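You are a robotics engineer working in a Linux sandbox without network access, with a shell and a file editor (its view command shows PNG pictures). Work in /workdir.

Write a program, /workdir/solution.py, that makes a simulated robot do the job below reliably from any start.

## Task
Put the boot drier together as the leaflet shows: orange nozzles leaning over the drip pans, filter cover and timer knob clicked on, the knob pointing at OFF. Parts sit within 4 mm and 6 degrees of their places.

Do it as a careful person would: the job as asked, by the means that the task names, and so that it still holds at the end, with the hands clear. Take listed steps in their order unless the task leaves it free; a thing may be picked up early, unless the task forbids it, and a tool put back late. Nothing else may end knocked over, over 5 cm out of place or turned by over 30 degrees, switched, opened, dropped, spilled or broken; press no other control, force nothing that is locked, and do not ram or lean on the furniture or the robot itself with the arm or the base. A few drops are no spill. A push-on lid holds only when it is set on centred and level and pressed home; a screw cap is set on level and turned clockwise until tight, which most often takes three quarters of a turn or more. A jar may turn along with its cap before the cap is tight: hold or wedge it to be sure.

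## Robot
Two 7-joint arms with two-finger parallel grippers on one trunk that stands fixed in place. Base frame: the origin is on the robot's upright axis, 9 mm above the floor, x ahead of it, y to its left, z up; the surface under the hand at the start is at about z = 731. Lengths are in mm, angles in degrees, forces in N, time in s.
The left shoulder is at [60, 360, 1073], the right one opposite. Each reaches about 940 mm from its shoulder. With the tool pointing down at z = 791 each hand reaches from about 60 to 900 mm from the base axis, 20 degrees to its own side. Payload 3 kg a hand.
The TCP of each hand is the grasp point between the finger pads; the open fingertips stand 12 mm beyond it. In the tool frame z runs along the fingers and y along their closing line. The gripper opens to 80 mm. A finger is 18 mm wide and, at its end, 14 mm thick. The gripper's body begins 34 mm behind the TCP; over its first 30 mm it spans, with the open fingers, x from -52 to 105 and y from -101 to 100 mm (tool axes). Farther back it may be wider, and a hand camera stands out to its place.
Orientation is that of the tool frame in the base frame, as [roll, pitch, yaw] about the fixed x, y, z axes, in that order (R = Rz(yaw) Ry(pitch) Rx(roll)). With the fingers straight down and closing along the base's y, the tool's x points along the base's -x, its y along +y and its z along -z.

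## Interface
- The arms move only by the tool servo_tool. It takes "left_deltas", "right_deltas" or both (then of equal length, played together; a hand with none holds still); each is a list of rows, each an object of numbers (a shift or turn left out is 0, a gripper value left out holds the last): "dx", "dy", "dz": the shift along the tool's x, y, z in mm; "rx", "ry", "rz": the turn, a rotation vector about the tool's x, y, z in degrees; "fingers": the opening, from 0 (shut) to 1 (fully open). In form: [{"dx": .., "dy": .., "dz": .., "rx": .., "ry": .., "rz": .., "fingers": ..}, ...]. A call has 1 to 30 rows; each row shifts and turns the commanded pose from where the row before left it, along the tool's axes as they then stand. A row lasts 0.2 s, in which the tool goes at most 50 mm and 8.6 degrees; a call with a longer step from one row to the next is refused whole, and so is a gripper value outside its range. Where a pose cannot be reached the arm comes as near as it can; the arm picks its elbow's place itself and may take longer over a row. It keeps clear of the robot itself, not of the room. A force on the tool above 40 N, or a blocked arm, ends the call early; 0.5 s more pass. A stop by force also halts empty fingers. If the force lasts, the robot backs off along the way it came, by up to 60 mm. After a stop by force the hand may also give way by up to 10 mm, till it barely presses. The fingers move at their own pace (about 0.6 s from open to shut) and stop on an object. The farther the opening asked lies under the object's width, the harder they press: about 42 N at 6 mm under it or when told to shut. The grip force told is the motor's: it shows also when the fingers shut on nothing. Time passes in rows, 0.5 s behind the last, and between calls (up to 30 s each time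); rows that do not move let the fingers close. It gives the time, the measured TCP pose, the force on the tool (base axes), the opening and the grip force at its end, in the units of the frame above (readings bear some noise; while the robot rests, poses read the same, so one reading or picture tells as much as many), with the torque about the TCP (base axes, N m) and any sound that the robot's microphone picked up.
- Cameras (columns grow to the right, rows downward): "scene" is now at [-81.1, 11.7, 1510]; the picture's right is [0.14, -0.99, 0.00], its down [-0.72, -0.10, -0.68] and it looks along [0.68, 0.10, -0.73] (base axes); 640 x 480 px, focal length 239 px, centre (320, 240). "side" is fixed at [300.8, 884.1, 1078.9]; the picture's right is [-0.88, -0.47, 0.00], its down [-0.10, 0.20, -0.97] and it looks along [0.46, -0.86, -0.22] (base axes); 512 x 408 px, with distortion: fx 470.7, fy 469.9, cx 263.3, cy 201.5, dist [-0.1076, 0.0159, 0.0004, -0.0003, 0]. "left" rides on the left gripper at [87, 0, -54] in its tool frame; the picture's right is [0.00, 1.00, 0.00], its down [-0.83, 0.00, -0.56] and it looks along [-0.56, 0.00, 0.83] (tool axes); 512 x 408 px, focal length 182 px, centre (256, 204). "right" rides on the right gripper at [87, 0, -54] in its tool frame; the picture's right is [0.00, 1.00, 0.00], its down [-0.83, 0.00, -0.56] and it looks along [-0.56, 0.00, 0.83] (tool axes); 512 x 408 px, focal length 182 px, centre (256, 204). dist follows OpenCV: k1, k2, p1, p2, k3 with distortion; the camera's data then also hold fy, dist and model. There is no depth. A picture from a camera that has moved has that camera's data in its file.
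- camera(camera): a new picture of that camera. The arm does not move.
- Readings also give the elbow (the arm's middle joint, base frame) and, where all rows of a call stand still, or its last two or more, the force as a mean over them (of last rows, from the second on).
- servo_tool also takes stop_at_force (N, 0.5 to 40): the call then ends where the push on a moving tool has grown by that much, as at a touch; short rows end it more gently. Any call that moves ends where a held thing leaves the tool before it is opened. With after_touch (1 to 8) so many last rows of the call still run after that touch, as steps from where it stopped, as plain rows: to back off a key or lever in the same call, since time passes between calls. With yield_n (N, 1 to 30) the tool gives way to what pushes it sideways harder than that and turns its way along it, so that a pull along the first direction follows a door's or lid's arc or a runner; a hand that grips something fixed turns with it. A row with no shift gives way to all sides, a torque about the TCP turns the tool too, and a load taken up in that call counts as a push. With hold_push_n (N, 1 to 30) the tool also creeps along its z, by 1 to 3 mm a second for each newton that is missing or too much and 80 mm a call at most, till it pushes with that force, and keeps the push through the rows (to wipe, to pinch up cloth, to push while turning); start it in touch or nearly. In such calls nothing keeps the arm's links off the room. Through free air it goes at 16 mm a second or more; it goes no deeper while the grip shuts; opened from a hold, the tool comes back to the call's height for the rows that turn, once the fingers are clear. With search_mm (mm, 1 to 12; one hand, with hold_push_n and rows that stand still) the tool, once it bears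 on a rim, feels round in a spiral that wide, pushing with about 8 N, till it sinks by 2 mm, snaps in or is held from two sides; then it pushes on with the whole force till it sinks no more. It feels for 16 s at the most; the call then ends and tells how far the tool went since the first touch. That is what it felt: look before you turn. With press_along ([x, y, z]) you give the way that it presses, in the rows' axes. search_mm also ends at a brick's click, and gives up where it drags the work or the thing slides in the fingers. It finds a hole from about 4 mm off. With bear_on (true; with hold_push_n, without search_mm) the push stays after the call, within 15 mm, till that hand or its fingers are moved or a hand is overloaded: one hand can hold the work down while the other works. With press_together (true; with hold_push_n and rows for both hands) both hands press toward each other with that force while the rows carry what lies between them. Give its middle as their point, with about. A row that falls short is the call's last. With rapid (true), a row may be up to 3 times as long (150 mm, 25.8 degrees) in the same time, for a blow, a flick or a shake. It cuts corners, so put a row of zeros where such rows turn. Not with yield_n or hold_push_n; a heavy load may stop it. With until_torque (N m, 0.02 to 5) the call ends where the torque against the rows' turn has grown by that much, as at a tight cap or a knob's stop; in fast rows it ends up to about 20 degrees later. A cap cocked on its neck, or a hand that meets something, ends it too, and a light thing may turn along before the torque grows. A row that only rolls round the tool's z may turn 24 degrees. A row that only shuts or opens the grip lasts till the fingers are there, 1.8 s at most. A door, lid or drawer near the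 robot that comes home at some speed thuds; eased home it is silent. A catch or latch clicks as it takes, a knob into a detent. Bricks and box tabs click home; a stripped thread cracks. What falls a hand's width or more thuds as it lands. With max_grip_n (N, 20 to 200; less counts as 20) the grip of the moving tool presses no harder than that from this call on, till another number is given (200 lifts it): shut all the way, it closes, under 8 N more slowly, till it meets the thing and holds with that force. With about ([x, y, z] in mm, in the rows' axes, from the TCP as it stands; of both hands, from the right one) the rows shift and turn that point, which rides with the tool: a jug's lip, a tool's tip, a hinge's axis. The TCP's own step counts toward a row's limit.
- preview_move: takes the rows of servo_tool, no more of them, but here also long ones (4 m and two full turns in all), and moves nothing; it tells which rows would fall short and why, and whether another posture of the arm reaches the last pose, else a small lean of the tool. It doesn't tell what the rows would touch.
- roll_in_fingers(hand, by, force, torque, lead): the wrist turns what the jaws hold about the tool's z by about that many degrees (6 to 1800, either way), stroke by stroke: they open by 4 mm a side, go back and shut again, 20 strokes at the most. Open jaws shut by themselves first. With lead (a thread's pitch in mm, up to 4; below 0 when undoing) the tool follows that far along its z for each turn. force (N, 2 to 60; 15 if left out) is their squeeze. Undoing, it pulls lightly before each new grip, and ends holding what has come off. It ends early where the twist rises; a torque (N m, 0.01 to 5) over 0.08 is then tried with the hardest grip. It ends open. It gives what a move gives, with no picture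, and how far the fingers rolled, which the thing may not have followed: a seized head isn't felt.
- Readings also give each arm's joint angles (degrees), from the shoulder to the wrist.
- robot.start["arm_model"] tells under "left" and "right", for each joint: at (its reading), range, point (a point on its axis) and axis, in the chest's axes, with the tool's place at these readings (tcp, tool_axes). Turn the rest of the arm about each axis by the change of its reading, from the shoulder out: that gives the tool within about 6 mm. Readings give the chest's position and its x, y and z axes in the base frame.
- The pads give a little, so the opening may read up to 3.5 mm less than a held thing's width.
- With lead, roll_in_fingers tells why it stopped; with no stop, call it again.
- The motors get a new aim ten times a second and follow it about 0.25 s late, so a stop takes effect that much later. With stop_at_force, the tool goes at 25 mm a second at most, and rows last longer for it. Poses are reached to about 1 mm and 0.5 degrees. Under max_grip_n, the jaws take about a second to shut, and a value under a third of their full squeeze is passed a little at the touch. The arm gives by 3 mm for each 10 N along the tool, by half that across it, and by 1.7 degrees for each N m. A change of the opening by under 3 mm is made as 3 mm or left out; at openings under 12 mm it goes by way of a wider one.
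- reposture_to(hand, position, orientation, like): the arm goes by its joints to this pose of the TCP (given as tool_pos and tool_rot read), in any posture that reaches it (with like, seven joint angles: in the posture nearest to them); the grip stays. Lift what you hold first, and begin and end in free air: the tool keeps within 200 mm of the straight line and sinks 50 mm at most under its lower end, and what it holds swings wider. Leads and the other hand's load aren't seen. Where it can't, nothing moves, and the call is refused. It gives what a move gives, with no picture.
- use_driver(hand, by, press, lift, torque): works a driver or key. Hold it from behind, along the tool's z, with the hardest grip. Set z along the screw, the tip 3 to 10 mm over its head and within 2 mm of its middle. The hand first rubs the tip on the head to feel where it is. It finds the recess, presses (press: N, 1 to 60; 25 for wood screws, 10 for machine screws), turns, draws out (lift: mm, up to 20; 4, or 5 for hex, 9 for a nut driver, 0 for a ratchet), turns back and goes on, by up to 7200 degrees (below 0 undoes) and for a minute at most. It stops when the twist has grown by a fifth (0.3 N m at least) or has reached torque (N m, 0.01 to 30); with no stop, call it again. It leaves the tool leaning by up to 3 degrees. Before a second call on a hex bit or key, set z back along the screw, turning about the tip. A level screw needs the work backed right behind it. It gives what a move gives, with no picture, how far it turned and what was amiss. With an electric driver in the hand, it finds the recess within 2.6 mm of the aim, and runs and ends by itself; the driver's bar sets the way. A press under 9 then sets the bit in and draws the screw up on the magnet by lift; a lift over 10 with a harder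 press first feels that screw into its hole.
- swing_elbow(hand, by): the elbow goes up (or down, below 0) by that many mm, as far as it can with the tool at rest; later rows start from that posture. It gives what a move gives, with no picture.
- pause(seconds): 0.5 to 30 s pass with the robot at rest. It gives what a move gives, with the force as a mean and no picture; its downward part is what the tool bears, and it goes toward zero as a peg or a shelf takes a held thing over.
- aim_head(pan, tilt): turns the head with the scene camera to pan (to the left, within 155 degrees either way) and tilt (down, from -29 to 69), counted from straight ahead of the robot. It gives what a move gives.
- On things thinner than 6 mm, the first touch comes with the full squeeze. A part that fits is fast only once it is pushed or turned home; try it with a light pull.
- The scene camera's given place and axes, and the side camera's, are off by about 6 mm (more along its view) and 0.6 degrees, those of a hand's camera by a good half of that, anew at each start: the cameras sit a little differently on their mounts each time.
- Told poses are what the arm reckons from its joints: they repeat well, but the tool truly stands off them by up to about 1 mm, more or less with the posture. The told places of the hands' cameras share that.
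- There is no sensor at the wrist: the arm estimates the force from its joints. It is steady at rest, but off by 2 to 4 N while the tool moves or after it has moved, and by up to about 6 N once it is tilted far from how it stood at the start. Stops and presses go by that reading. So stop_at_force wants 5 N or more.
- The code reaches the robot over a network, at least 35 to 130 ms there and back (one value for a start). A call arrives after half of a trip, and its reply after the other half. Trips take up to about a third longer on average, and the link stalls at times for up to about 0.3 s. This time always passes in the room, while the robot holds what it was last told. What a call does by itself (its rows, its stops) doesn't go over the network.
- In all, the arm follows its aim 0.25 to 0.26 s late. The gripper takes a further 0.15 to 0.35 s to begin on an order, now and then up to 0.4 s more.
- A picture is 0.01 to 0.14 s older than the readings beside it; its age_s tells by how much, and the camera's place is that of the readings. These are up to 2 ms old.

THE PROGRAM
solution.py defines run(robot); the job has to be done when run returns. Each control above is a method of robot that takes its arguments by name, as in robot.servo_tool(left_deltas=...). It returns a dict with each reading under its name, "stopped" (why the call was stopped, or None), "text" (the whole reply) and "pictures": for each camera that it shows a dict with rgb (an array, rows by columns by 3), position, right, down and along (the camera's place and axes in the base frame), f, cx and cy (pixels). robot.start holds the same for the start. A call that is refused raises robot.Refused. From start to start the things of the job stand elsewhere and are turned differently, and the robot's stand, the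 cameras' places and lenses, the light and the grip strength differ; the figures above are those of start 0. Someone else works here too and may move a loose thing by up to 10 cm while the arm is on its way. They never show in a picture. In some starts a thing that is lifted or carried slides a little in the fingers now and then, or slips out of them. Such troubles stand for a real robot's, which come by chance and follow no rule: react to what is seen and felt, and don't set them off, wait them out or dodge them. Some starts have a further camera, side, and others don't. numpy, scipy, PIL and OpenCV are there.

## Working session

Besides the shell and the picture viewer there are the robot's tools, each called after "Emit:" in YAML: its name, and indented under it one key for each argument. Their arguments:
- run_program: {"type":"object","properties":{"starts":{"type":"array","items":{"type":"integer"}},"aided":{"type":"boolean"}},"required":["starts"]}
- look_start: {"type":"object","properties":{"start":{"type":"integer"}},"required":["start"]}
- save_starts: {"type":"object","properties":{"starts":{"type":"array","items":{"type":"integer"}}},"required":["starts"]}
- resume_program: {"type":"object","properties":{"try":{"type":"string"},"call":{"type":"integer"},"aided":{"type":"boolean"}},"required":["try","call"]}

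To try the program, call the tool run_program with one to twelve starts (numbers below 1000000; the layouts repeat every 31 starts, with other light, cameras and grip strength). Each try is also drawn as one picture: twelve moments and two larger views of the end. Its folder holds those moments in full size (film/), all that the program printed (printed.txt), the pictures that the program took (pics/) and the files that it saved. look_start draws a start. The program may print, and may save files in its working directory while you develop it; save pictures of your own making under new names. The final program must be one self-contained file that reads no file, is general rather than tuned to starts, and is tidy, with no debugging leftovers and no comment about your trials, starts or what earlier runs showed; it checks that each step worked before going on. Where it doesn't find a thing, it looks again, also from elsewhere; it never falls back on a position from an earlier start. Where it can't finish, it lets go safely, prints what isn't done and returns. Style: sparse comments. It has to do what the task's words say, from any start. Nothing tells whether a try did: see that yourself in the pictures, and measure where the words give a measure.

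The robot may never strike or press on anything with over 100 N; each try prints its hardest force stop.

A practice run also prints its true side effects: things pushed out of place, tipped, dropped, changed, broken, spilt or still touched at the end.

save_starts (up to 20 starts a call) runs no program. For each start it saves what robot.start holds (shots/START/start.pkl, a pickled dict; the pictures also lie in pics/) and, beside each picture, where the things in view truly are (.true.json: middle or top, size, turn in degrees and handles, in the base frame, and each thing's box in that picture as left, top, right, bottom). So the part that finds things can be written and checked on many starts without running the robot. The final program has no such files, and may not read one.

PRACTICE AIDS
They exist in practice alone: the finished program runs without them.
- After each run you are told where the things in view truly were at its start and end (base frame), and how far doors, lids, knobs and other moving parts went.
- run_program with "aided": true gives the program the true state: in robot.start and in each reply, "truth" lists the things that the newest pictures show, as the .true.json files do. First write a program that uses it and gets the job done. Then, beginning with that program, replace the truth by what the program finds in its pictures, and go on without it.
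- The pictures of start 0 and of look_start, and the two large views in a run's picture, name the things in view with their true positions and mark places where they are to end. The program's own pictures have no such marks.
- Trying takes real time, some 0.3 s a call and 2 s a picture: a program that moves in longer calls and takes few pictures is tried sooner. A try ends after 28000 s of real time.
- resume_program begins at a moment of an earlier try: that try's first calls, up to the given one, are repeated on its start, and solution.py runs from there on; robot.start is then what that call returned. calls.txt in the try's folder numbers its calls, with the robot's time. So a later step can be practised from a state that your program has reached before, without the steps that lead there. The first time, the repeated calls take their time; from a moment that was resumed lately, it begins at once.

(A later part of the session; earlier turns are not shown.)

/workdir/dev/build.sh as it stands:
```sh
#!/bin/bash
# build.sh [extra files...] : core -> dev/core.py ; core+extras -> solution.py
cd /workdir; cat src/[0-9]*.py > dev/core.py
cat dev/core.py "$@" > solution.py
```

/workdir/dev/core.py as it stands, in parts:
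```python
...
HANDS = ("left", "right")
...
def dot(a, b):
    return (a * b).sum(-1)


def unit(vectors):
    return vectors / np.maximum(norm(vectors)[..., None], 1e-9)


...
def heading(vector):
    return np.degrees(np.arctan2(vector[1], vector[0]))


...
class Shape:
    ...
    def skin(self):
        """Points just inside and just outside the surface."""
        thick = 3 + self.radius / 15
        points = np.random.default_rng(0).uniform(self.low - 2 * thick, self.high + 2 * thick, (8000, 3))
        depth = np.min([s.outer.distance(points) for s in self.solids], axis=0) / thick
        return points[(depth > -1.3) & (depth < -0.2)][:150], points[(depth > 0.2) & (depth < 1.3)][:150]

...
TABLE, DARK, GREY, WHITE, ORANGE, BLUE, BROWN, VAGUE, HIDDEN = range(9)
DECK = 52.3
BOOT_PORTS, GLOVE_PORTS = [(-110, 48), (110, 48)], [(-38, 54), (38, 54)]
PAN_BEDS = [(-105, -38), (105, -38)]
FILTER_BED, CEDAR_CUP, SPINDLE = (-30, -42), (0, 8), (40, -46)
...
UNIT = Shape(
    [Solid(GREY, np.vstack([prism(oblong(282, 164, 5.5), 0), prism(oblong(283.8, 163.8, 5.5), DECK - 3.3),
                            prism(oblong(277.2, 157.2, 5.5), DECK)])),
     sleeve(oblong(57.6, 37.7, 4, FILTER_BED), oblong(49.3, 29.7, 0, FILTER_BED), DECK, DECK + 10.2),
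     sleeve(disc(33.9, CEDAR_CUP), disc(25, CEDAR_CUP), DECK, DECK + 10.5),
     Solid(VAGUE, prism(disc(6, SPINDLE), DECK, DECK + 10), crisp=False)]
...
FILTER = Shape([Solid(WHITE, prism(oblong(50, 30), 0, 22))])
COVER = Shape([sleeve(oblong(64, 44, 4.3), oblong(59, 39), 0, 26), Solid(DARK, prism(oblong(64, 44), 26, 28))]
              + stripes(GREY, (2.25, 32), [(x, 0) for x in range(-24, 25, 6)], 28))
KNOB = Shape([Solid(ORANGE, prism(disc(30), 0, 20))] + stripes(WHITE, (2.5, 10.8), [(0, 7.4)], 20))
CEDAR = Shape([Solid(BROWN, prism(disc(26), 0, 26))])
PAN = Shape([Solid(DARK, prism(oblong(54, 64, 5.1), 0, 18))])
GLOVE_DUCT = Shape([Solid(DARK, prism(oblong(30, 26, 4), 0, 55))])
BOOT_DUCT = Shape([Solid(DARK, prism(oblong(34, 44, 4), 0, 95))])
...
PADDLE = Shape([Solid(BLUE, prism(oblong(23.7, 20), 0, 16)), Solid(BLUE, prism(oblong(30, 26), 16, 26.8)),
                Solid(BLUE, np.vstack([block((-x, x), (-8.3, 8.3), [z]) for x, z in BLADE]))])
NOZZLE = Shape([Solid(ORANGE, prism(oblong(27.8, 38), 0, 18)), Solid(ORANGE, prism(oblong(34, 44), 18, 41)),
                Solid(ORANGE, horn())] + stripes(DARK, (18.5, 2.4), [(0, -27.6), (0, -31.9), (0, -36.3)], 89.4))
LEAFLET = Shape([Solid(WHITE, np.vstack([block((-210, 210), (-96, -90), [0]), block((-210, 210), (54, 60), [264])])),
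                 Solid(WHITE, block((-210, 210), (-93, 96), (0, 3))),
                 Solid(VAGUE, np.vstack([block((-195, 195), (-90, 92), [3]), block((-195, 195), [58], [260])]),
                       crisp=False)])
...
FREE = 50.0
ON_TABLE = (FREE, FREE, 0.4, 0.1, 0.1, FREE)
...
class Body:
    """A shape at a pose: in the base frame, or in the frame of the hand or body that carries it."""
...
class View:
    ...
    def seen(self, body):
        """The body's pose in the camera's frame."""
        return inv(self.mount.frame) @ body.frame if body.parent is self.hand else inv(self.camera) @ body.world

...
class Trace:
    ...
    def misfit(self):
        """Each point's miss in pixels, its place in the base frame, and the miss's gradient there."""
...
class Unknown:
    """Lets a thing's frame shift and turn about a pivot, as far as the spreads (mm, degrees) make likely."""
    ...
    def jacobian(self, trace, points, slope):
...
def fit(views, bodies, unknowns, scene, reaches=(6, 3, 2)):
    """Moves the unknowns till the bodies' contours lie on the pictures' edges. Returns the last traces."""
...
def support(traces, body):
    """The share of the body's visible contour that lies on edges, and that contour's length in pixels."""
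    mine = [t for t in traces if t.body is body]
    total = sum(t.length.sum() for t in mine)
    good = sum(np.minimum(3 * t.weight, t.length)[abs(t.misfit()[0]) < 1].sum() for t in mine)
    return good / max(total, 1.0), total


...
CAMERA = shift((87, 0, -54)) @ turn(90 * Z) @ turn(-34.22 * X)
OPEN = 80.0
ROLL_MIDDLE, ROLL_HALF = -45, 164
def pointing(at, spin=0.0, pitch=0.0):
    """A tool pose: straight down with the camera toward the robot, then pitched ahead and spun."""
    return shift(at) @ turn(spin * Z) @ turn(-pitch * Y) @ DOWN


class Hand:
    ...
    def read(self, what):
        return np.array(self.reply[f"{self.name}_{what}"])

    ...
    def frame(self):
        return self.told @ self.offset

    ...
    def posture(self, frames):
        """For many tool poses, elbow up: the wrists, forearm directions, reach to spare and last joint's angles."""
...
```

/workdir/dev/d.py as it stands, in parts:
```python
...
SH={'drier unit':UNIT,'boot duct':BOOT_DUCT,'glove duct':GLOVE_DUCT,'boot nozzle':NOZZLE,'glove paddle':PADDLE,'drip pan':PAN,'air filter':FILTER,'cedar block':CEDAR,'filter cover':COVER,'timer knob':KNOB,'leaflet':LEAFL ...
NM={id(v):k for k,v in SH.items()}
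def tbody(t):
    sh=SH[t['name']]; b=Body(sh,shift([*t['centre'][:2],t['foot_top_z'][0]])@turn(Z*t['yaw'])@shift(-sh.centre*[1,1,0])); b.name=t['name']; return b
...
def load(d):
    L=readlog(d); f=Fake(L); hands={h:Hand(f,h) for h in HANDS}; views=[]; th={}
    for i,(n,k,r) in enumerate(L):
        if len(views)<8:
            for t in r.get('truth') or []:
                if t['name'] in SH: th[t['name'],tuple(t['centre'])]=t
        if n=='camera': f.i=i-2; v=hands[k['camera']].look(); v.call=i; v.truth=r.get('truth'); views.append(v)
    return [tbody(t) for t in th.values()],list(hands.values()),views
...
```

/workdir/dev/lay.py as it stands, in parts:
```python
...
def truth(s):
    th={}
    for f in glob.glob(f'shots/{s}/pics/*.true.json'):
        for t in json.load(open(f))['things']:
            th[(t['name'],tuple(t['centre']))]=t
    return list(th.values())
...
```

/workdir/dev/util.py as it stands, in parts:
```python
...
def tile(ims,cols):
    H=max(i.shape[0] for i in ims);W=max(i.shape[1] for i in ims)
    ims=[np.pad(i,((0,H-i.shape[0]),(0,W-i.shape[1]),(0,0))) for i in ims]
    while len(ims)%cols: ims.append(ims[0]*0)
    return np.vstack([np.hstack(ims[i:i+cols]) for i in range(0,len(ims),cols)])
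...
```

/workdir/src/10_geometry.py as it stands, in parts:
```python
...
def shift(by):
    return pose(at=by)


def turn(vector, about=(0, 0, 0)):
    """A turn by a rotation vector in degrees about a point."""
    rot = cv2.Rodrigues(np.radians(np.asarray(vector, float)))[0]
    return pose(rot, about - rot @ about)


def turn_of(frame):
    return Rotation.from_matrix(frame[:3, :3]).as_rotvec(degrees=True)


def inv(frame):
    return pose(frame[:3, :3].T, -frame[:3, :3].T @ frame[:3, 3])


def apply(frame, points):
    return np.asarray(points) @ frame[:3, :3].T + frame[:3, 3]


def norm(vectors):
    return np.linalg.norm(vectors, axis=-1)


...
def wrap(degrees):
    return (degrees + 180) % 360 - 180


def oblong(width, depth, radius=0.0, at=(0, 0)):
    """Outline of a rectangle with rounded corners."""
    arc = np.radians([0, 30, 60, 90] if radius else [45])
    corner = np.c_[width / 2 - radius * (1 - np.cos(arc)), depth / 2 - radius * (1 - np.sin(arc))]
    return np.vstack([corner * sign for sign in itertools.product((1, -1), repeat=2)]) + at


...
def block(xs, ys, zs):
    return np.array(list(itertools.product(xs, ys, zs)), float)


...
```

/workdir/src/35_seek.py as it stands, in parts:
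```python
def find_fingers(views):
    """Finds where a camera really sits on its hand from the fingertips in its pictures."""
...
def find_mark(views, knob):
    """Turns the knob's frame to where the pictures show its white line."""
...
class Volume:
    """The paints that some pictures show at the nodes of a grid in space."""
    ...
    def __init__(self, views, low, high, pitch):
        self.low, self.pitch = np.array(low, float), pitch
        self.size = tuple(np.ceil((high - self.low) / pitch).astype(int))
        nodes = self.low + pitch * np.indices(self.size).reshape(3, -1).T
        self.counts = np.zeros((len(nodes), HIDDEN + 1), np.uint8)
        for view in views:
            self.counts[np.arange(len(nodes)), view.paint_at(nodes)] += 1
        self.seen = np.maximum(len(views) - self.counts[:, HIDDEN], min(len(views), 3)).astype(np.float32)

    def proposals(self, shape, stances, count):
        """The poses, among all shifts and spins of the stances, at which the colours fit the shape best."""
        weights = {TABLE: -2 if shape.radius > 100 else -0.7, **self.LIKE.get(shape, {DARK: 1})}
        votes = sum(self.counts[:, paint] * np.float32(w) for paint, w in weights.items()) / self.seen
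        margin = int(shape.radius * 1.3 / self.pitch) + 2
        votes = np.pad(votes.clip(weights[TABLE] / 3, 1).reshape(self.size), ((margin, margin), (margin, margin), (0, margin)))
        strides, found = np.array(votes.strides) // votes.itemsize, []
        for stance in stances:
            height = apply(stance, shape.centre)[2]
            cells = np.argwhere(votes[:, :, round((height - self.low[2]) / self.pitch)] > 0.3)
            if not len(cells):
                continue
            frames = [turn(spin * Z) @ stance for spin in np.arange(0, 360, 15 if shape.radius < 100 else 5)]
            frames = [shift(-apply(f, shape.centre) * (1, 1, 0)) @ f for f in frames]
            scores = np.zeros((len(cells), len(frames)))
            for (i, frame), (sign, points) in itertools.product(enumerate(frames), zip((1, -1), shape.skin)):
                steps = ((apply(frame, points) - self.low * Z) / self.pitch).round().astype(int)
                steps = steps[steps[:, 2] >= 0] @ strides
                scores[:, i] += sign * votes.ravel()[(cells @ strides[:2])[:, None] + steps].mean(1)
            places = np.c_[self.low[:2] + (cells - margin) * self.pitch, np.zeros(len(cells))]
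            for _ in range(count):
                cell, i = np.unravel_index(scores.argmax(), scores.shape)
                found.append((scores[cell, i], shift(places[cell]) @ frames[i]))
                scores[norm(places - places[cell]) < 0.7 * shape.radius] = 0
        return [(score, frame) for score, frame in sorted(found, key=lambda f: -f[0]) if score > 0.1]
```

View /workdir/pics/m1.png

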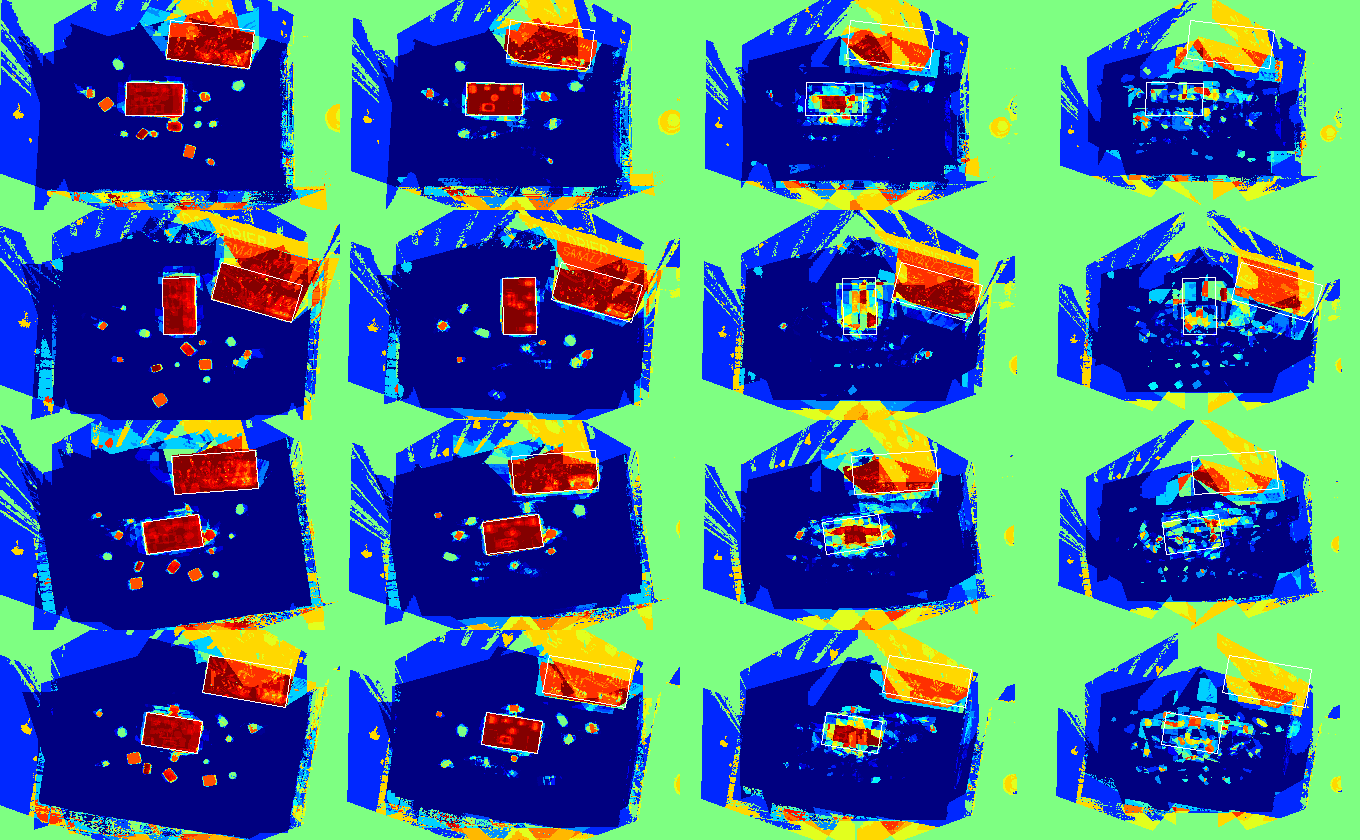

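```bash
cd /workdir && export OMP_NUM_THREADS=1 && python3 - <<'E'
p='/workdir/src/35_seek.py'; s=open(p).read()
s=s.replace('''    def proposals(self, shape, stances, count):
''','''    def votes(self, shape, against):
        weights = {TABLE: -against, **self.LIKE.get(shape, {DARK: 1})}
        votes = sum(self.counts[:, paint] * np.float32(w) for paint, w in weights.items()) / self.seen
        return votes.clip(-against / 3, 1).reshape(self.size)

    def footprint(self, shape):
        """The pose, up to a half turn, at which a big thing's foot fits the grid's lowest layer best."""
        margin = int(shape.radius / self.pitch) + 4
        votes = np.pad(self.votes(shape, 2)[..., 0], margin)
        nodes = self.pitch * block(*[np.arange(-margin, margin + 1)] * 2, [0])
        found = []
        for spin in range(-180, 0, 3):
            out = (abs(apply(turn(-spin * Z), nodes)) - shape.high)[:, :2].max(1).reshape(2 * margin + 1, -1)
            inside, around = np.where(out < -15, 0.3, out < 0), (out > 0) & (out < 15)
            scores = cv2.matchTemplate(votes, np.float32(inside / inside.sum() - around / around.sum()), cv2.TM_CCORR)
            cell = np.unravel_index(scores.argmax(), scores.shape)
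            found.append((scores[cell], shift(self.low + self.pitch * np.r_[cell, 0]) @ turn(spin * Z)))
        return max(found, key=first)[1]

    def proposals(self, shape, stances, count):
''')
a=s.index('        weights = {TABLE: -2 if'); b=s.index('        strides, found')
s=s[:a]+'''        margin = int(shape.radius * 1.3 / self.pitch) + 2
        votes = np.pad(self.votes(shape, 0.7), ((margin, margin), (margin, margin), (0, margin)))
'''+s[b:]
s=s.replace("np.arange(0, 360, 15 if shape.radius < 100 else 5)","range(0, 360, 15)")
s=s.replace("return [(score, frame) for score, frame in sorted(found, key=lambda f: -f[0]) if score > 0.1]","return [(score, frame) for score, frame in sorted(found, key=first, reverse=True) if score > 0.25]")
open(p,'w').write(s)
p='/workdir/src/10_geometry.py'; s=open(p).read()
s=s.replace('''def oblong(''','''def first(pair):
    return pair[0]


def oblong(''')
open(p,'w').write(s)
E
dev/build.sh; cat > dev/t9.py <<'E'
from d import *
for d in sorted(glob.glob('runs/009_*')):
    scene,hands,views=load(d); t0=time.time()
    for h in hands: find_fingers([v for v in views if v.hand is h])
    V=Volume(views,(200,-800,750),(1300,950,751),4); line=[]; known=[]
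    f=V.footprint(UNIT); c=[]
    for sp in(0,180):
        b=Body(UNIT,shift(-10*Z)@f@turn(sp*Z)); tr=fit(views,[b],[Unknown(b,(50,50,15,.1,.1,50))],[b],(8,5,3)); c.append((support(tr,b)[0],b))
    u=max(c,key=first)[1]; 
    tr=fit(views,[u],[Unknown(u,(50,50,15,.05,.05,50))]+[Unknown(h.mount,(2,2,2,.4,.4,.4)) for h in hands],[u],(3,2)); z=u.frame[2,3]
    f=V.footprint(LEAFLET); f[2,3]=z; l=Body(LEAFLET,f); tl=fit(views,[l],[Unknown(l,ON_TABLE)],[u,l],(6,3))
    for b,t in((u,tr),(l,tl)):
        T=[x for x in scene if x.shape is b.shape][0]; line.append('%s %.1f %.2f'%((b.frame[:3,3]-T.frame[:3,3]).round(1),turn_of(b.frame@inv(T.frame))[2],support(t,b)[0]))
    print(d[14:],np.array([x[0] for x in c]),*line,'%.1f'%(time.time()-t0)); line=[]
    V2=Volume(views,(250,-650,z+2),(1050,800,z+105),4)
    for n,sh in SH.items():
        if sh.radius>100: continue
        T=[b for b in scene if b.shape is sh]; good=[];bad=[0]
        for sc,f in V2.proposals(sh,[shift(Z*z)],len(T)+3):
            c=[]
            for sp in {GLOVE_DUCT:(0,45,90,135),BOOT_DUCT:(0,45,90,135),PAN:(0,90)}.get(sh,[0]):
                b=Body(sh,f@turn(sp*Z)); tr=fit(views,[b],[Unknown(b,ON_TABLE)],[u,l,b],(4,2)); c.append((support(tr,b)[0],b))
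            q,b=max(c,key=first); t=min(T,key=lambda t:norm(t.centre-b.centre)); e=norm(t.centre-b.centre); a=wrap(2*turn_of(b.frame@inv(t.frame))[2])/2
            if e<10: good.append('%d/%d'%(q*100,sc*100)+('(%d,%d)'%(e,a) if e>2 or(abs(a)>4 and sh not in(KNOB,CEDAR)) else ''))
            elif e>30: bad.append(int(q*100)+round(sc,2))
        line.append(n.split()[-1][:3]+' '+' '.join(good)+' x%.2f'%max(bad))
    print('  ','|'.join(line),'%.1f'%(time.time()-t0))
E
python3 dev/t9.py
```

```text
0 [0.8  0.39] [-0.4  0.7 -0.6] -0.4 0.86 [-0.3  1.2  1.4] 0.2 0.99 1.2
   duc 98/73 93/64 x31.39|duc 98/83 94/79 x52.48|noz 92/66 91/64 x0.00|pad 95/76 98/65 x0.00|pan 99/76 96/69 x41.45|fil 69/62 x94.57|blo 65/71 25/29(5,-3) x53.30|cov 86/67 x42.56|kno 71/58 x53.37 5.0
12 [0.69 0.35] [ 0.9  0.  -0.1] -0.3 0.85 [-113.5  369.3   -0.1] -72.9 0.01 1.3
   duc 98/79 83/68 x66.36|duc 96/83 98/80 x44.47|noz 95/76 93/61 x18.45|pad 99/84 73/64(0,4) x0.00|pan 94/77 91/69 x32.43|fil 86/83 x39.42|blo 58/87 x53.32|cov 95/75 x44.75|kno 71/60 72/33 44/33 x21.37 4.9
17 [0.83 0.28] [ 0.7  0.4 -2.3] -0.1 0.87 [-1.  -0.4  1.4] -0.3 0.72 1.1
   duc 95/76(2,1) 86/72(2,0) x35.47|duc 93/78(3,0) 97/77(2,0) x66.62|noz 77/62(2,0) 98/44(2,0) x56.36|pad 98/72 92/70(2,0) x0.00|pan 97/74(2,0) 92/65(2,0) x39.53|fil 78/71(2,0) x74.47|blo 86/78(2,38) 85/29(2,57) x46.37|cov 83/64(2,0) x41.78|kno 68/65(3,43) x66.41 4.8
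18 [0.81 0.39] [ 0.4  0.9 -0.9] 0.2 0.84 [1.2 0.7 1.5] 0.1 0.96 1.2
   duc 95/73 91/63 x43.39|duc 91/80 92/74 x48.45|noz 88/61 92/60(2,0) x0.00|pad 93/80 94/71 x0.00|pan 100/75(2,0) 91/73 x60.49|fil 82/68 x82.45|blo 75/66 x56.28|cov 90/75(2,0) x42.54|kno 62/59(2,-57) x54.35 4.6
21 [0.88 0.47] [-0.3  0.  -1.7] 0.1 0.92 [ 0.3 -0.2  0.8] -0.5 0.95 1.2
   duc 96/72(2,1) 87/59(3,0) x33.46|duc 96/84(2,1) 93/83 x52.42|noz 94/68(2,-1) 91/68(2,0) x0.00|pad 96/85(2,1) 97/71(2,0) x0.00|pan 96/70 94/66(2,0) x57.49|fil 79/75(2,0) x85.43|blo 90/79(2,33) x47.34|cov 81/74(2,0) x39.74|kno 72/62(2,8) 75/40(2,88) x26.30 4.9
24 [0.82 0.4 ] [ 0.3  0.3 -3.1] 0.4 0.87 [-0.4 -1.  -0.2] 0.2 0.96 1.2
   duc 94/78(3,0) 84/52(3,0) x41.30|duc 89/78(3,-2) 93/75(3,0) x45.45|noz 89/76(3,0) 48/60(7,17) x0.00|pad 94/70(3,0) 95/62(3,0) x0.00|pan 96/75(3,0) 98/72(3,0) x51.39|fil 73/69(3,0) x51.49|blo 62/66(3,49) x57.31|cov 87/71(3,0) x41.55|kno 80/65(3,-16) 37/33(3,-23) x47.41 4.8
26 [0.78 0.35] [-0.5  0.5 -1.3] 0.1 0.88 [-0.1  0.8  0.9] 0.2 0.99 1.2
   duc 95/80(2,-2) 87/56 x45.39|duc 99/80 82/66(2,1) x46.50|noz 88/71 78/61 x13.30|pad 94/72 97/68 x0.00|pan 99/76 94/69 x41.40|fil 78/67(2,0) x89.41|blo 96/75 x49.33|cov 74/54(2,0) x43.80|kno 73/60(2,-86) x26.31 4.9
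28 [0.82 0.42] [ 0.8 -0.  -1.1] -0.3 0.90 [-0.1  0.3  1.4] 0.3 0.98 1.2
   duc 98/75 95/62(2,0) x34.41|duc 98/80 72/56 x48.48|noz 94/65 83/58 x0.00|pad 99/78 99/74 x0.00|pan 94/71 97/70 x37.47|fil 68/74(2,0) x90.43|blo 81/79 x54.35|cov 89/74(2,0) x44.70|kno 86/59(2,12) 53/34 x62.33 4.8
29 [0.65 0.35] [-1.7 -0.6 -1.4] -0.5 0.85 [-2.1 -0.2  0.9] 0.5 0.98 1.2
   duc 84/69(2,0) 84/54(2,-1) x37.34|duc 97/81(2,-1) 79/63(2,2) x48.46|noz 91/69 94/64(2,0) x0.00|pad 97/73(2,0) 86/65 x0.00|pan 97/70(2,0) 85/62(2,0) x67.54|fil 72/62(2,0) x83.44|blo 91/73(3,-18) x58.35|cov 84/77(2,0) x49.62|kno 76/66(2,-84) x69.45 4.8
3 [0.91 0.39] [ 0.1  0.8 -1. ] 0.3 0.90 [-0.4 -0.2  1.6] -0.2 0.98 1.3
   duc 98/82 99/76 x36.47|duc 98/82 95/76 x50.56|noz 90/71 91/61 x0.00|pad 99/74 97/70 x0.00|pan 94/70 92/70 x62.45|fil 78/69(2,0) x85.44|blo 80/67 x45.32|cov 99/74 x35.74|kno 72/53 x58.34 5.0
7 [0.8  0.44] [ 0.6 -0.4  0.7] 0.1 0.86 [0.5 1.8 4.6] 0.8 0.97 1.3
   duc 91/68 90/66 x42.40|duc 89/79 89/68 x42.42|noz 88/67 93/63 x0.00|pad 90/75 96/68 x0.00|pan 97/75 99/71 x55.49|fil 69/73 x77.44|blo 97/80 x21.38|cov 88/78 x47.74|kno 72/62 33/35(5,16) x76.44 5.1
8 [0.79 0.41] [ 0.2 -0.4 -2.4] 0.5 0.93 [0.3 0.1 0.9] 0.4 0.98 1.2
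   duc 96/73(2,0) 84/70(2,4) x35.40|duc 97/79(2,0) 89/70(2,2) x51.51|noz 98/61(2,0) 71/59(3,-1) x16.33|pad 99/70(2,0) 91/69(2,0) x0.00|pan 98/70(2,0) 96/69(2,0) x48.46|fil 71/70(3,0) x88.41|blo 55/63(2,33) x33.30|cov 97/70(2,0) x30.71|kno 69/60(3,0) 51/34(2,30) x45.46 5.0
```

```bash
cd /workdir && export OMP_NUM_THREADS=1 && cat > src/45_kinds.py <<'E'
# ---------------------------------------------------------------- the leaflet's steps

class Kind:
    """A sort of part: its seats on the unit, how deep it goes in there, and the ways to hold it."""

    def __init__(self, name, shape, places, height, depth, grips, twins=2, clicks=False, base=None, doubts=(0,)):
        self.name, self.shape, self.depth, self.clicks, self.base = name, shape, depth, clicks, base
        self.doubts = doubts
        self.seats = [shift((*at, DECK + height)) for at in places]
        self.twins = np.array([turn(360 / twins * i * Z) for i in range(twins)])
        holds = [(pointing(at, spin, pitch) @ shift(-back * Z), width, dislike + back / 3 + (back / 6) ** 2)
                 for spin, width, at, dislike in grips for pitch in range(-90, 91, 15) for back in range(0, 13, 3)]
        self.grasps, self.widths, self.dislikes = map(np.array, zip(*holds))


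def across(width, depth, height):
    return [(0, depth, (0, 0, height), 0), (90, width, (0, 0, height), 0)]


KINDS = [
    Kind("air filter", FILTER, [FILTER_BED], 0, 10, across(50, 30, 22)),
    Kind("filter cover", COVER, [FILTER_BED], 0, 22, across(64, 44, 19), clicks=True),
    Kind("timer knob", KNOB, [SPINDLE], 0, 10, [(spin, 30, (0, 0, 16), 0) for spin in range(0, 360, 15)],
         twins=1, clicks=True),
    Kind("cedar block", CEDAR, [CEDAR_CUP], 0, 10, [(0, 26, (0, 0, 23), 0)], twins=24),
    Kind("drip pan", PAN, PAN_BEDS, 0, 5, across(54, 64, 17), doubts=(0, 90)),
    Kind("glove duct", GLOVE_DUCT, GLOVE_PORTS, 0, 16, across(30, 26, 42), doubts=(0, 45, 90, 135)),
    Kind("glove paddle", PADDLE, GLOVE_PORTS, 39, 16, [(0, 16.6, (0, 0, 74), 0), (90, 48, (0, 0, 69), 1)],
         base=GLOVE_DUCT),
    Kind("boot duct", BOOT_DUCT, BOOT_PORTS, 0, 18, across(34, 44, 81), doubts=(0, 45, 90, 135)),
    Kind("boot nozzle", NOZZLE, BOOT_PORTS, 77, 18, [(spin, 31, (0, -22, 69), 0) for spin in (90, 270)],
         twins=1, base=BOOT_DUCT, doubts=(0, -20, 20))]


class Part(Body):
    def __init__(self, kind, frame, parent=None):
        super().__init__(kind.shape, frame, parent)
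        self.kind, self.seat = kind, None


E
cat > src/50_bench.py <<'E'
# ---------------------------------------------------------------- what stands on the table

FACES = unit(np.array([face for face in block((-1, 0, 1), (-1, 0, 1), (0, 1)) if face.any()]))


def distances(points, bodies, reach):
    """How far points are from the bodies and from all that lies under them, up to the reach."""
    out = np.zeros(len(points)) + reach
    for body in bodies:
        world = body.world
        corners = apply(world, body.shape.corners)
        near = np.flatnonzero(points[:, 2] - out < corners[:, 2].max())
        beside = np.maximum(corners.min(0)[:2] - points[near, :2], points[near, :2] - corners.max(0)[:2])
        near = near[np.maximum(*beside.T) < out[near]]
        faces = apply(turn(heading(world[:3, abs(world[2, :3]).argmin()]) * Z), FACES)
        extent = faces @ points[near].T
        for solid in body.shape.solids if len(near) else []:
            limits = (apply(world, solid.outer.corners) @ faces.T).max(0)
            out[near] = np.minimum(out[near], (extent - limits[:, None]).max(0))
    return out


class Bench:
    """The table, the unit, the leaflet and the parts, as far as pictures have shown them."""

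    def __init__(self, height):
        self.height, self.unit, self.leaflet, self.parts, self.ground = height, None, None, [], None

    @property
    def bodies(self):
        return [body for body in (self.unit, self.leaflet) if body] + self.parts

    def missing(self):
        return [kind for kind in KINDS for _ in kind.seats[sum(p.kind is kind for p in self.parts):]]

    def survey(self, views):
        mounts = list({view.mount: 0 for view in views})
        for mount in mounts:
            find_fingers([view for view in views if view.mount is mount])
        floor = Volume(views, (200, -800, self.height + 10), (1300, 950, self.height + 11), 4)
        self.unit = self.best_fit(views, Body(UNIT, shift(-10 * Z) @ floor.footprint(UNIT)), (0, 180),
                                  (FREE, FREE, 15, 0.1, 0.1, FREE), (8, 5, 3, 2))[1]
        self.height = self.unit.frame[2, 3]
        floor.clear([self.unit])
        self.leaflet = Body(LEAFLET, floor.footprint(LEAFLET))
        self.leaflet.frame[2, 3] = self.height
        fit(views, [self.leaflet], [Unknown(self.leaflet, ON_TABLE)], self.bodies, (6, 3))
        self.ground = floor.table_top()
        for _ in range(2):
            self.seek(views, (250, -650), (1050, 800))
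            things = [self.unit] + self.parts
            unknowns = [Unknown(mount, (2, 2, 2, 0.4, 0.4, 0.4)) for mount in mounts]
            unknowns += [Unknown(thing, (FREE, FREE, 3, 0.05, 0.05, FREE)) for thing in things]
            fit(views, things, unknowns, self.bodies, (3, 2))
            self.height = np.median([thing.frame[2, 3] for thing in things])
            for thing in things:
                thing.frame[2, 3] = self.height
        for part in self.parts:
            if part.shape is KNOB:
                find_mark(views, part)

    def best_fit(self, views, body, spins, spread=ON_TABLE, reaches=(4, 2)):
        """Fits the body from each of the spins; gives the best share of contour found, and the body so posed."""
        start, centre, found = body.frame, body.centre, []
        for spin in spins:
            body.frame = turn(spin * Z, centre) @ start
            traces = fit(views, [body], [Unknown(body, spread)], list({*self.bodies, body}), reaches)
            found.append((support(traces, body)[0], body.frame))
        share, body.frame = max(found, key=first)
        return share, body

    def seek(self, views, low, high):
        """Looks for the missing parts in a stretch of the table."""
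        if not self.missing():
            return
        volume = Volume(views, (*low, self.height + 2), (*high, self.height + 105), 4)
        volume.clear(self.bodies)
        found = []
        for kind in dict.fromkeys(self.missing()):
            for score, frame in volume.proposals(kind.shape, [shift(self.height * Z)], 6):
                share, part = self.best_fit(views, Part(kind, frame), kind.doubts)
                found.append((share * score, part))
        for merit, part in sorted(found, key=first, reverse=True):
            inside = distances(apply(part.frame, part.shape.skin[0]), self.bodies, 1) < 0
            if merit > 0.3 and part.kind in self.missing() and inside.mean() < 0.15:
                self.parts.append(part)


E
python3 - <<'E'
p='/workdir/src/35_seek.py'; s=open(p).read()
s=s.replace("        nodes = self.low + pitch * np.indices","        self.nodes = nodes = self.low + pitch * np.indices")
s=s.replace('''    def votes(self''','''    def clear(self, bodies):
        taken = distances(self.nodes, bodies, 3) < 3
        self.counts[taken] = 0
        self.counts[taken, TABLE] = self.seen[taken]

    def table_top(self):
        """Places in the grid's lowest layer that lie well within the table's edges."""
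        wood = ndimage.binary_opening((self.counts[:, TABLE] > 0.6 * self.seen).reshape(self.size)[..., 0], iterations=3)
        inner = ndimage.distance_transform_edt(np.pad(ndimage.binary_fill_holes(wood), 1))[1:-1, 1:-1] * self.pitch > 80
        return self.nodes.reshape(*self.size, 3)[::5, ::5, 0, :2][inner[::5, ::5]]

    def votes(self''')
open(p,'w').write(s)
E
dev/build.sh; cat > dev/t10.py <<'E'
from d import *
for d in sorted(glob.glob(sys.argv[1] if len(sys.argv)>1 else 'runs/009_*')):
    scene,hands,views=load(d); t0=time.time(); views=views[:8]
    B=Bench(740); B.survey(views); line=[]
    for b in B.bodies:
        t=min([x for x in scene if x.shape is b.shape],key=lambda t:norm(t.centre-b.centre)); e=norm(t.centre-b.centre); a=turn_of(b.frame@inv(t.frame))[2]
        n=len(b.kind.twins) if isinstance(b,Part) else 1; a=wrap(a*n)/n
        if e>1.8 or (abs(a)>3 and n<3): line.append('%s %.1f %.0f'%(NM[id(b.shape)],e,a))
    print(d[14:],'dz %.1f'%(B.height-scene[0].frame[2,3]),[k.name for k in B.missing()],line,B.ground.min(0),B.ground.max(0),'%.1f'%(time.time()-t0))
E
python3 dev/t10.py
```

```text
0 dz -0.7 [] ['leaflet 3.4 0'] [ 440. -420.] [1060.  620.] 6.6
12 dz -1.0 [] ['leaflet 4.8 -0'] [ 300. -540.] [1080.  540.] 6.9
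17 dz -2.2 [] ['drier unit 2.4 -0', 'leaflet 2.8 -0', 'glove paddle 2.3 -1', 'boot duct 2.4 1', 'glove duct 2.3 -1', 'drip pan 2.3 -0', 'drip pan 2.4 1', 'filter cover 2.3 -0', 'glove duct 2.2 1', 'boot duct 2.3 0', 'glove paddle 2.4 -0', 'air filter 2.4 -0', 'cedar block 2.3 4', 'boot nozzle 2.2 -1', 'boot nozzle 2.4 -0', 'timer knob 2.6 -1'] [ 360. -180.] [980. 600.] 6.4
18 dz -1.3 [] ['leaflet 2.5 0', 'drip pan 1.8 1'] [ 320. -600.] [1080.  520.] 6.4
21 dz -1.8 [] ['drier unit 1.8 0', 'leaflet 1.9 -1', 'glove paddle 2.1 1', 'glove duct 2.0 1', 'cedar block 2.6 1', 'glove duct 1.9 1', 'glove paddle 2.3 -0', 'boot duct 2.0 1', 'drip pan 2.1 -0', 'drip pan 1.9 0', 'boot nozzle 2.6 -1', 'boot nozzle 2.1 -1', 'air filter 2.0 0', 'filter cover 1.9 1', 'boot duct 2.1 1', 'timer knob 2.3 -2'] [ 340. -520.] [1120.  620.] 7.2
24 dz -2.9 [] ['drier unit 2.9 0', 'leaflet 2.9 0', 'glove duct 3.0 -1', 'glove duct 3.1 -0', 'drip pan 3.0 0', 'boot nozzle 3.2 -0', 'glove paddle 3.0 -1', 'drip pan 2.9 -0', 'boot duct 2.9 0', 'filter cover 2.9 -0', 'glove paddle 3.0 1', 'boot nozzle 3.3 0', 'air filter 3.0 -0', 'timer knob 3.1 -1', 'boot duct 3.1 -1', 'cedar block 3.4 -0'] [ 320. -560.] [1040.  600.] 7.4
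26 dz -1.5 [] ['leaflet 3.9 0', 'cedar block 2.0 1', 'boot nozzle 1.8 0', 'glove duct 1.9 1', 'air filter 2.1 0', 'timer knob 1.8 0'] [ 340. -440.] [1080.  620.] 6.7
28 dz -1.1 [] ['boot nozzle 2.1 -1', 'timer knob 1.9 3'] [ 360. -500.] [1060.  620.] 6.2
29 dz -1.1 [] ['drier unit 2.0 -0', 'leaflet 2.2 0', 'glove paddle 2.1 1', 'glove duct 1.9 85', 'boot nozzle 2.8 1', 'drip pan 2.3 1', 'filter cover 2.5 1', 'cedar block 2.6 2', 'timer knob 2.4 5', 'drip pan 2.1 -0', 'boot duct 2.4 -0', 'glove duct 1.8 -89', 'air filter 2.3 -1'] [ 340. -480.] [1060.  620.] 6.7
3 dz -1.2 [] ['boot nozzle 1.9 -0'] [ 320. -520.] [1060.  620.] 6.4
7 dz -0.1 [] ['leaflet 4.9 1', 'timer knob 0.6 -3'] [ 360. -540.] [1140.  640.] 8.6
8 dz -2.3 [] ['drier unit 2.4 1', 'boot nozzle 2.3 0', 'drip pan 2.3 -0', 'boot duct 2.3 0', 'glove duct 2.3 1', 'drip pan 2.5 -0', 'glove paddle 2.4 1', 'boot duct 2.5 0', 'glove duct 2.4 2', 'boot nozzle 3.2 -2', 'glove paddle 2.3 0', 'filter cover 2.3 -0', 'air filter 2.4 -0', 'timer knob 2.7 1', 'cedar block 2.4 -6'] [ 340. -460.] [1060.  640.] 8.5
```

```bash
cd /workdir && export OMP_NUM_THREADS=1 && cat > dev/t11.py <<'E'
from d import *
for d in sorted(glob.glob('runs/009_*')):
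    scene,hands,views=load(d); line=[]
    for h in hands:
        V=[v for v in views if v.hand is h]; find_fingers(V); u=Unknown(h.mount,(3,3,3,.4,.4,.4)); bs=[b for b in scene if b.shape is not LEAFLET]
        tr=fit(V,bs,[u],scene,(4,3,2)); J=[];R=[];W=[]
        for t in tr:
            if not len(t.points): continue
            m,p,s=t.misfit(); q=t.found-t.view.middle; rad=dot(q,t.normals); w=t.body.parent is None
            J.append(np.c_[u.jacobian(t,p,s),rad/100,-t.darker,s*w]); R.append(m); W.append(t.weight)
        J=np.vstack(J);R=np.concatenate(R);W=np.concatenate(W); x=np.zeros(J.shape[1])
        for _ in range(6):
            w=W/(1+((R+J@x)/.5)**2); x=-np.linalg.solve((J.T*w)@J,(J.T*w)@R)
        line.append('f %.1f df%% %.2f bleed %.2f world %s res %.2f'%(V[0].focal,x[6],x[7]+.54,x[8:].round(1),np.median(abs(R+J@x))))
    print(d[14:],*line)
E
python3 dev/t11.py
```

```text
0 f 182.5 df% -0.45 bleed 0.46 world [0.2 0.6 0. ] res 0.21 f 182.5 df% 0.58 bleed 0.59 world [-0.4  0.8 -2. ] res 0.26
12 f 182.5 df% -0.11 bleed 0.94 world [ 0.8 -0.4 -0.8] res 0.25 f 182.5 df% 0.61 bleed 0.64 world [ 0.4 -0.1 -1.8] res 0.25
17 f 182.5 df% -0.11 bleed 0.74 world [ 0.1 -0.1 -1.6] res 0.26 f 182.5 df% 0.60 bleed 0.29 world [-0.1 -0.6 -1.2] res 0.22
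18 f 182.5 df% -0.39 bleed 0.20 world [ 0.4 -0.2 -1.1] res 0.25 f 182.5 df% 0.58 bleed 0.53 world [ 0.6  0.4 -2. ] res 0.25
21 f 182.5 df% -0.14 bleed 0.37 world [-0.4  0.2 -0.9] res 0.20 f 182.5 df% 0.50 bleed 0.86 world [ 0.6 -1.  -1.6] res 0.24
24 f 182.5 df% -0.24 bleed 0.51 world [ 0.4  0.4 -0.8] res 0.22 f 182.5 df% 0.53 bleed 0.51 world [ 0.1 -0.8 -3.2] res 0.28
26 f 182.5 df% -0.54 bleed 0.43 world [-0.3  0.7  0.4] res 0.21 f 182.5 df% 0.86 bleed 0.31 world [-0.3  0.  -2.5] res 0.26
28 f 182.5 df% -0.46 bleed 0.40 world [ 0.6 -0.5  0.1] res 0.22 f 182.5 df% 0.42 bleed 0.53 world [ 0.3 -0.2 -2.4] res 0.30
29 f 182.5 df% 0.34 bleed 0.25 world [-1.5 -1.1 -1.4] res 0.25 f 182.5 df% 0.60 bleed 0.78 world [-1.1 -0.8 -3.1] res 0.29
3 f 182.5 df% -0.25 bleed 0.51 world [-0.2  0.7 -0. ] res 0.21 f 182.5 df% 0.77 bleed 0.59 world [ 0.1  0.1 -2.2] res 0.25
7 f 182.5 df% -0.12 bleed 0.32 world [ 0.3 -1.1 -1. ] res 0.23 f 182.5 df% 0.42 bleed 0.45 world [ 0.5  0.5 -1.7] res 0.25
8 f 182.5 df% -0.26 bleed 0.45 world [ 0.1 -0.3 -1.1] res 0.22 f 182.5 df% 0.25 bleed 0.76 world [ 0.6 -0.9 -2.1] res 0.25
```

```bash
cd /workdir && export OMP_NUM_THREADS=1 && cat > dev/t11.py <<'E'
from d import *
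out={0:[],1:[]}
for d in sorted(glob.glob('runs/009_*')):
    scene,hands,views=load(d); line=[]
    for k,h in enumerate(hands):
        V=[v for v in views if v.hand is h]; find_fingers(V); u=Unknown(h.mount,(3,3,3,.4,.4,.4)); bs=[b for b in scene if b.shape is not LEAFLET]
        fit(V,bs,[u],scene,(4,3,2)); U=[Unknown(v,(3,3,3,.5,.5,.5)) for v in V]
        tr=fit(V,bs,U,scene,(3,2)); J=[];R=[];W=[]
        for t in tr:
            if not len(t.points): continue
            m,p,s=t.misfit(); q=t.found-t.view.middle; rad=dot(q,t.normals)
            J.append(np.column_stack([rad/100,-t.darker,t.normals,rad*dot(q,q)/182.5**2/100]+[x.jacobian(t,p,s) if x.thing is t.view else np.zeros((len(m),6)) for x in U])); R.append(m); W.append(t.weight)
        J=np.vstack(J);R=np.concatenate(R);W=np.concatenate(W); x=np.zeros(J.shape[1])
        for _ in range(6):
            w=W/(1+((R+J@x)/.5)**2); x=-np.linalg.solve((J.T*w)@J,(J.T*w)@R)
        out[k].append(np.r_[x[:5],np.median(abs(R+J@x)),np.concatenate([x.change for x in U])])
for k in out: print(np.mean(out[k],0).reshape(-1,6)); print(np.std(out[k],0).reshape(-1,6)[:2])
E
python3 dev/t11.py
```

```text
[[ 0.22 -0.09 -0.15  0.5   0.1   0.2 ]
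 [ 0.37 -0.28  1.36  0.1   0.15  0.02]
 [-0.08 -0.53  1.06  0.1   0.04  0.03]
 [ 0.56  0.62  1.18 -0.07  0.03  0.02]
 [-0.71  0.75  0.67 -0.03 -0.07  0.07]]
[[0.46 0.2  0.31 0.5  0.15 0.01]
 [0.89 0.82 0.86 0.13 0.12 0.07]]
[[ 0.16  0.02  0.06  0.14  0.04  0.22]
 [ 1.16  1.43  1.04 -0.19  0.21 -0.01]
 [ 1.09  1.21  0.98 -0.16  0.22 -0.02]
 [-0.44 -0.25  0.75  0.05 -0.1  -0.01]
 [-0.58  0.99  0.96 -0.18 -0.07 -0.05]]
[[0.36 0.16 0.33 0.52 0.11 0.02]
 [0.84 0.68 1.08 0.1  0.08 0.08]]
```

```bash
cd /workdir && export OMP_NUM_THREADS=1 && cat > src/60_plan.py <<'E'
# ---------------------------------------------------------------- choosing grasps and ways

ROOMY = 14.0


def shell(xs, ys, zs, spacing):
    """Points on the faces of a box."""
    points = block(*[np.linspace(a, b, int(np.ceil((b - a) / spacing)) + 1) for a, b in (xs, ys, zs)])
    return points[((points == points.min(0)) | (points == points.max(0))).any(1)]


def finger_points():
    points = shell((-9, 9), (0, 14), (-34, 12), 5)
    up = np.clip((-5 - points[:, 2]) / 15, 0, 1)
    return points * np.c_[1 + 0.17 * up, 1 + 0.86 * up, np.ones(len(up))]


def gripper_points():
    palm = shell((-20, 20), (-102, 102), (-104, -34), 10)
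    palm[:, 0] *= 1 + (-34 - palm[:, 2]) / 110
    return np.vstack([palm[palm[:, 2] > -100], shell((-53, -20), (-16, 16), (-80, -42), 9),
                      shell((76, 112), (-14, 14), (-84, -46), 9), np.linspace((30, 0, -85), (80, 0, -66), 7)])


FINGER_POINTS, GRIPPER_POINTS = finger_points(), gripper_points()
WRIST_BALLS = np.array([(0, 0, -z) for z in range(125, 250, 25)] + [(0, y, -130) for y in (-55, 55)])


def spread(frames, points):
    return points @ frames[:, :3, :3].transpose(0, 2, 1) + frames[:, None, :3, 3]


def clearances(hand, tools, openings, bodies, floor, enough=ROOMY):
    """For each tool pose, the least gap between arm and things. Gaps at the fingers, well known, count double."""
    wrist, forearm, _, _ = hand.posture(tools)
    aside = unit(np.cross(forearm, tools[:, :3, 2]))
    arm = np.stack([wrist - back * forearm + by * aside for back in range(0, 300, 60) for by in (-70, 0, 70)], 1)
    finger = FINGER_POINTS + (np.zeros(len(tools)) + openings)[:, None, None] / 2 * Y
    gaps = np.full(len(tools), enough)
    for points, radius, scale in [(spread(tools, np.hstack([finger, finger * (1, -1, 1)])), 0, 2),
                                  (spread(tools, GRIPPER_POINTS), 2, 1), (spread(tools, WRIST_BALLS), 50, 1),
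                                  (arm, 62, 1)]:
        away = distances(points.reshape(-1, 3), bodies, radius + enough).reshape(points.shape[:2])
        gaps = np.minimum(gaps, scale * (np.minimum(away, points[..., 2] - floor).min(1) - radius))
    return gaps


def ramp(value, bad, good):
    return np.where(value < bad, np.inf, 10 * np.clip((good - value) / (good - bad), 0, 1) ** 2)


def reach_costs(hand, tools):
    _, _, spare, roll = hand.posture(tools)
    spare = np.minimum(spare, hand.posture(shift(60 * Z) @ tools)[2] + 3)
    lean = np.degrees(np.arccos(np.clip(-tools[:, 2, 2], -1, 1)))
    cost = (ramp(spare, 4, 35) + ramp(ROLL_HALF - abs(roll - ROLL_MIDDLE), 10, 30) + (lean / 20) ** 2
            + ramp(hand.side * tools[:, 1, 3], -300, 50) / 2)
    return np.where((lean < 65) & (abs(tools[:, 2, 1]) < 0.15), cost, np.inf)


def loose_opening(width):
    return np.minimum(width + 12, OPEN)


def grasp_costs(hand, kind, frame, bodies, floor):
    """How awkward each of a kind's grasps is on a part at that pose, by twin and grasp."""
    tools = (frame @ kind.twins[:, None] @ kind.grasps).reshape(-1, 4, 4)
    cost = reach_costs(hand, tools)
    able = np.isfinite(cost)
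    openings = np.tile(loose_opening(kind.widths), len(kind.twins))[able]
    cost[able] += ramp(clearances(hand, tools[able], openings, bodies + [Body(kind.shape, frame)], floor), 2, ROOMY)
    sight = unit((tools @ CAMERA)[:, :3, 3] - frame[:3, 3])
    cost += ramp(norm(sight[:, :2]), -0.5, 0.6)
    return cost.reshape(len(kind.twins), -1) + kind.dislikes / 2


E
dev/build.sh; cat > dev/t12.py <<'E'
from d import *
import lay
def leaflets():
    out={}
    for s in range(31):
        for t in lay.truth(s):
            if t['name']=='leaflet': out[s]=t
        for d in glob.glob(f'runs/*_start{s}/log.pkl'):
            if '006' in d or '004' in d or '002' in d or s in out: continue
            for n,k,r in pickle.load(open(d,'rb')):
                for t in r.get('truth') or []:
                    if t['name']=='leaflet': out[s]=t
    return out
LF=leaflets()
def truebench(s):
    st=pickle.load(open(f'shots/{s}/start.pkl','rb')); hands=[Hand(types.SimpleNamespace(start=st),h) for h in HANDS]
    T=[tbody(t) for t in lay.truth(s) if t['name'] in SH and t['name']!='leaflet']; B=Bench(T[0].frame[2,3]); B.leaflet=tbody(LF[s]) if s in LF else None
    B.unit=[b for b in T if b.shape is UNIT][0]; B.parts=[Part(k,b.frame) for k in KINDS for b in T if b.shape is k.shape]
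    B.ground=block(range(380,1000,20),range(-420,600,20),[0])[:,:2]
    return B,hands
if __name__=='__main__':
  for s in range(31):
    B,hands=truebench(s); t0=time.time(); line=[]
    for k in KINDS:
        seats=list(k.seats)
        while seats:
            c=[]; loose=[p for p in B.parts if p.kind is k and p.seat is None]; bp=bs=np.inf
            for h in hands:
                cs=[grasp_costs(h,k,B.unit.frame@x,B.bodies,B.height).min(0) for x in seats]
                for p in loose:
                    cp=grasp_costs(h,k,p.frame,[b for b in B.bodies if b is not p],B.height).min(0); bp=min(bp,cp.min())
                    for i,x in enumerate(cs): c.append((min((cp+x).min(),1000+min(cp.min(),500)+min(x.min(),500)),p,i)); bs=min(bs,x.min())
            q,p,i=min(c,key=first); p.seat=p.frame=seats.pop(i); p.parent=B.unit
            line.append('%3d'%q if q<1000 else ' '+('P' if bp==np.inf else '-')+('S' if bs==np.inf else '-'))
    print('%2d'%s,*line,'%.1f'%(time.time()-t0))
E
echo "    fil cov kno ced pan pan gd  gd  pad pad bd  bd  noz noz"; python3 dev/t12.py
```

```text
    fil cov kno ced pan pan gd  gd  pad pad bd  bd  noz noz
 0   5   4   3  21   3   5   3   9   5  13   8  15  13  P- 3.1
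 1   3   2   3   4   3  15   0  11   0   2   1  --   4  17 4.6
 2  12   2  16   7   3   8   0   5   0   8   1   2   3  39 3.5
 3   3   2   8   3   3   7   8  P-   0   0   1   1   3   4 4.1
 4   3   2   3   9   3   3   0   5   0  13   1   6   3   6 3.8
 5   6   2   7   4   3   7   0   0   2  12   1  -S   5  -S 4.0
 6   3   7   1   4   3  12   6   6   5  P-   2   2   7  11 4.0
 7   3   2   4   6   3   3  10  16   7  11   2  P-  --  -- 3.8
 8   6   2   2   6   6  10   0  19   0   3   1   1   3  P- 3.8
 9   3   7   9   3   3   4   0   5   0   2   1   1   4  P- 4.2
10   3   2   2   3   3   3   1  18   0   1   1   1   3  10 5.3
11   3   2   2   4   3   3   1   2   0   0   1   1   3   3 5.8
12  12  25   4   9   3  -S   3  24   2  -S   1  -S   4  -S 4.6
13   3   3  14   5   3   6   1  11   0   3   1   1   3   4 4.6
14   4   2  11   6   3  -S   1  P-   2  --   1  -S   3  -S 3.2
15   3   2   2   4   3  13   1   4   2   3   1  13   3  P- 5.2
16   3  11   1   3   3  14   1   2   2  11   1   5   6  P- 4.3
17   6   4   1   3   3  12   0   9   0   5   8  --   3  13 3.7
18  14  10   8   6   3  -S   0  37   0  --   1  -S   4  -S 3.2
19  --  13   3   5   3   6  23  P-   0  23   1   1   3   6 4.5
20  10   2   2   4   8  12   0   0   0   2   1  12   3   3 3.8
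21   3   2   2   3  15  P-   1  17   2  12   1  18   3   3 4.1
22   3   2   4   5   5  12   1  17   0   2   1   1   3   3 3.9
23   3   2   3   4   3   3   1   5   5   7   5  27   4   6 3.4
24   4   6   2   4   3   3   0   6   0  19   1   1   3   4 4.3
25   4   5  17   3   3   5   0   1   0   6   1   1   3   3 4.7
26   3  16   5   3   3   7   0  11   0   6   2  27   4   4 4.4
27  17   2   2   6   3  20   1   5   0   0   1   1   4   4 3.9
28   3   2   2  P-   3   3  15  18   0   4   1   2   3   5 3.5
29  11   2   6   3   3   6  15  P-   3   7   2  14   4   9 4.0
30   3   2   2   3   3  10   8  16   2   2   1   1   3   3 3.8
```

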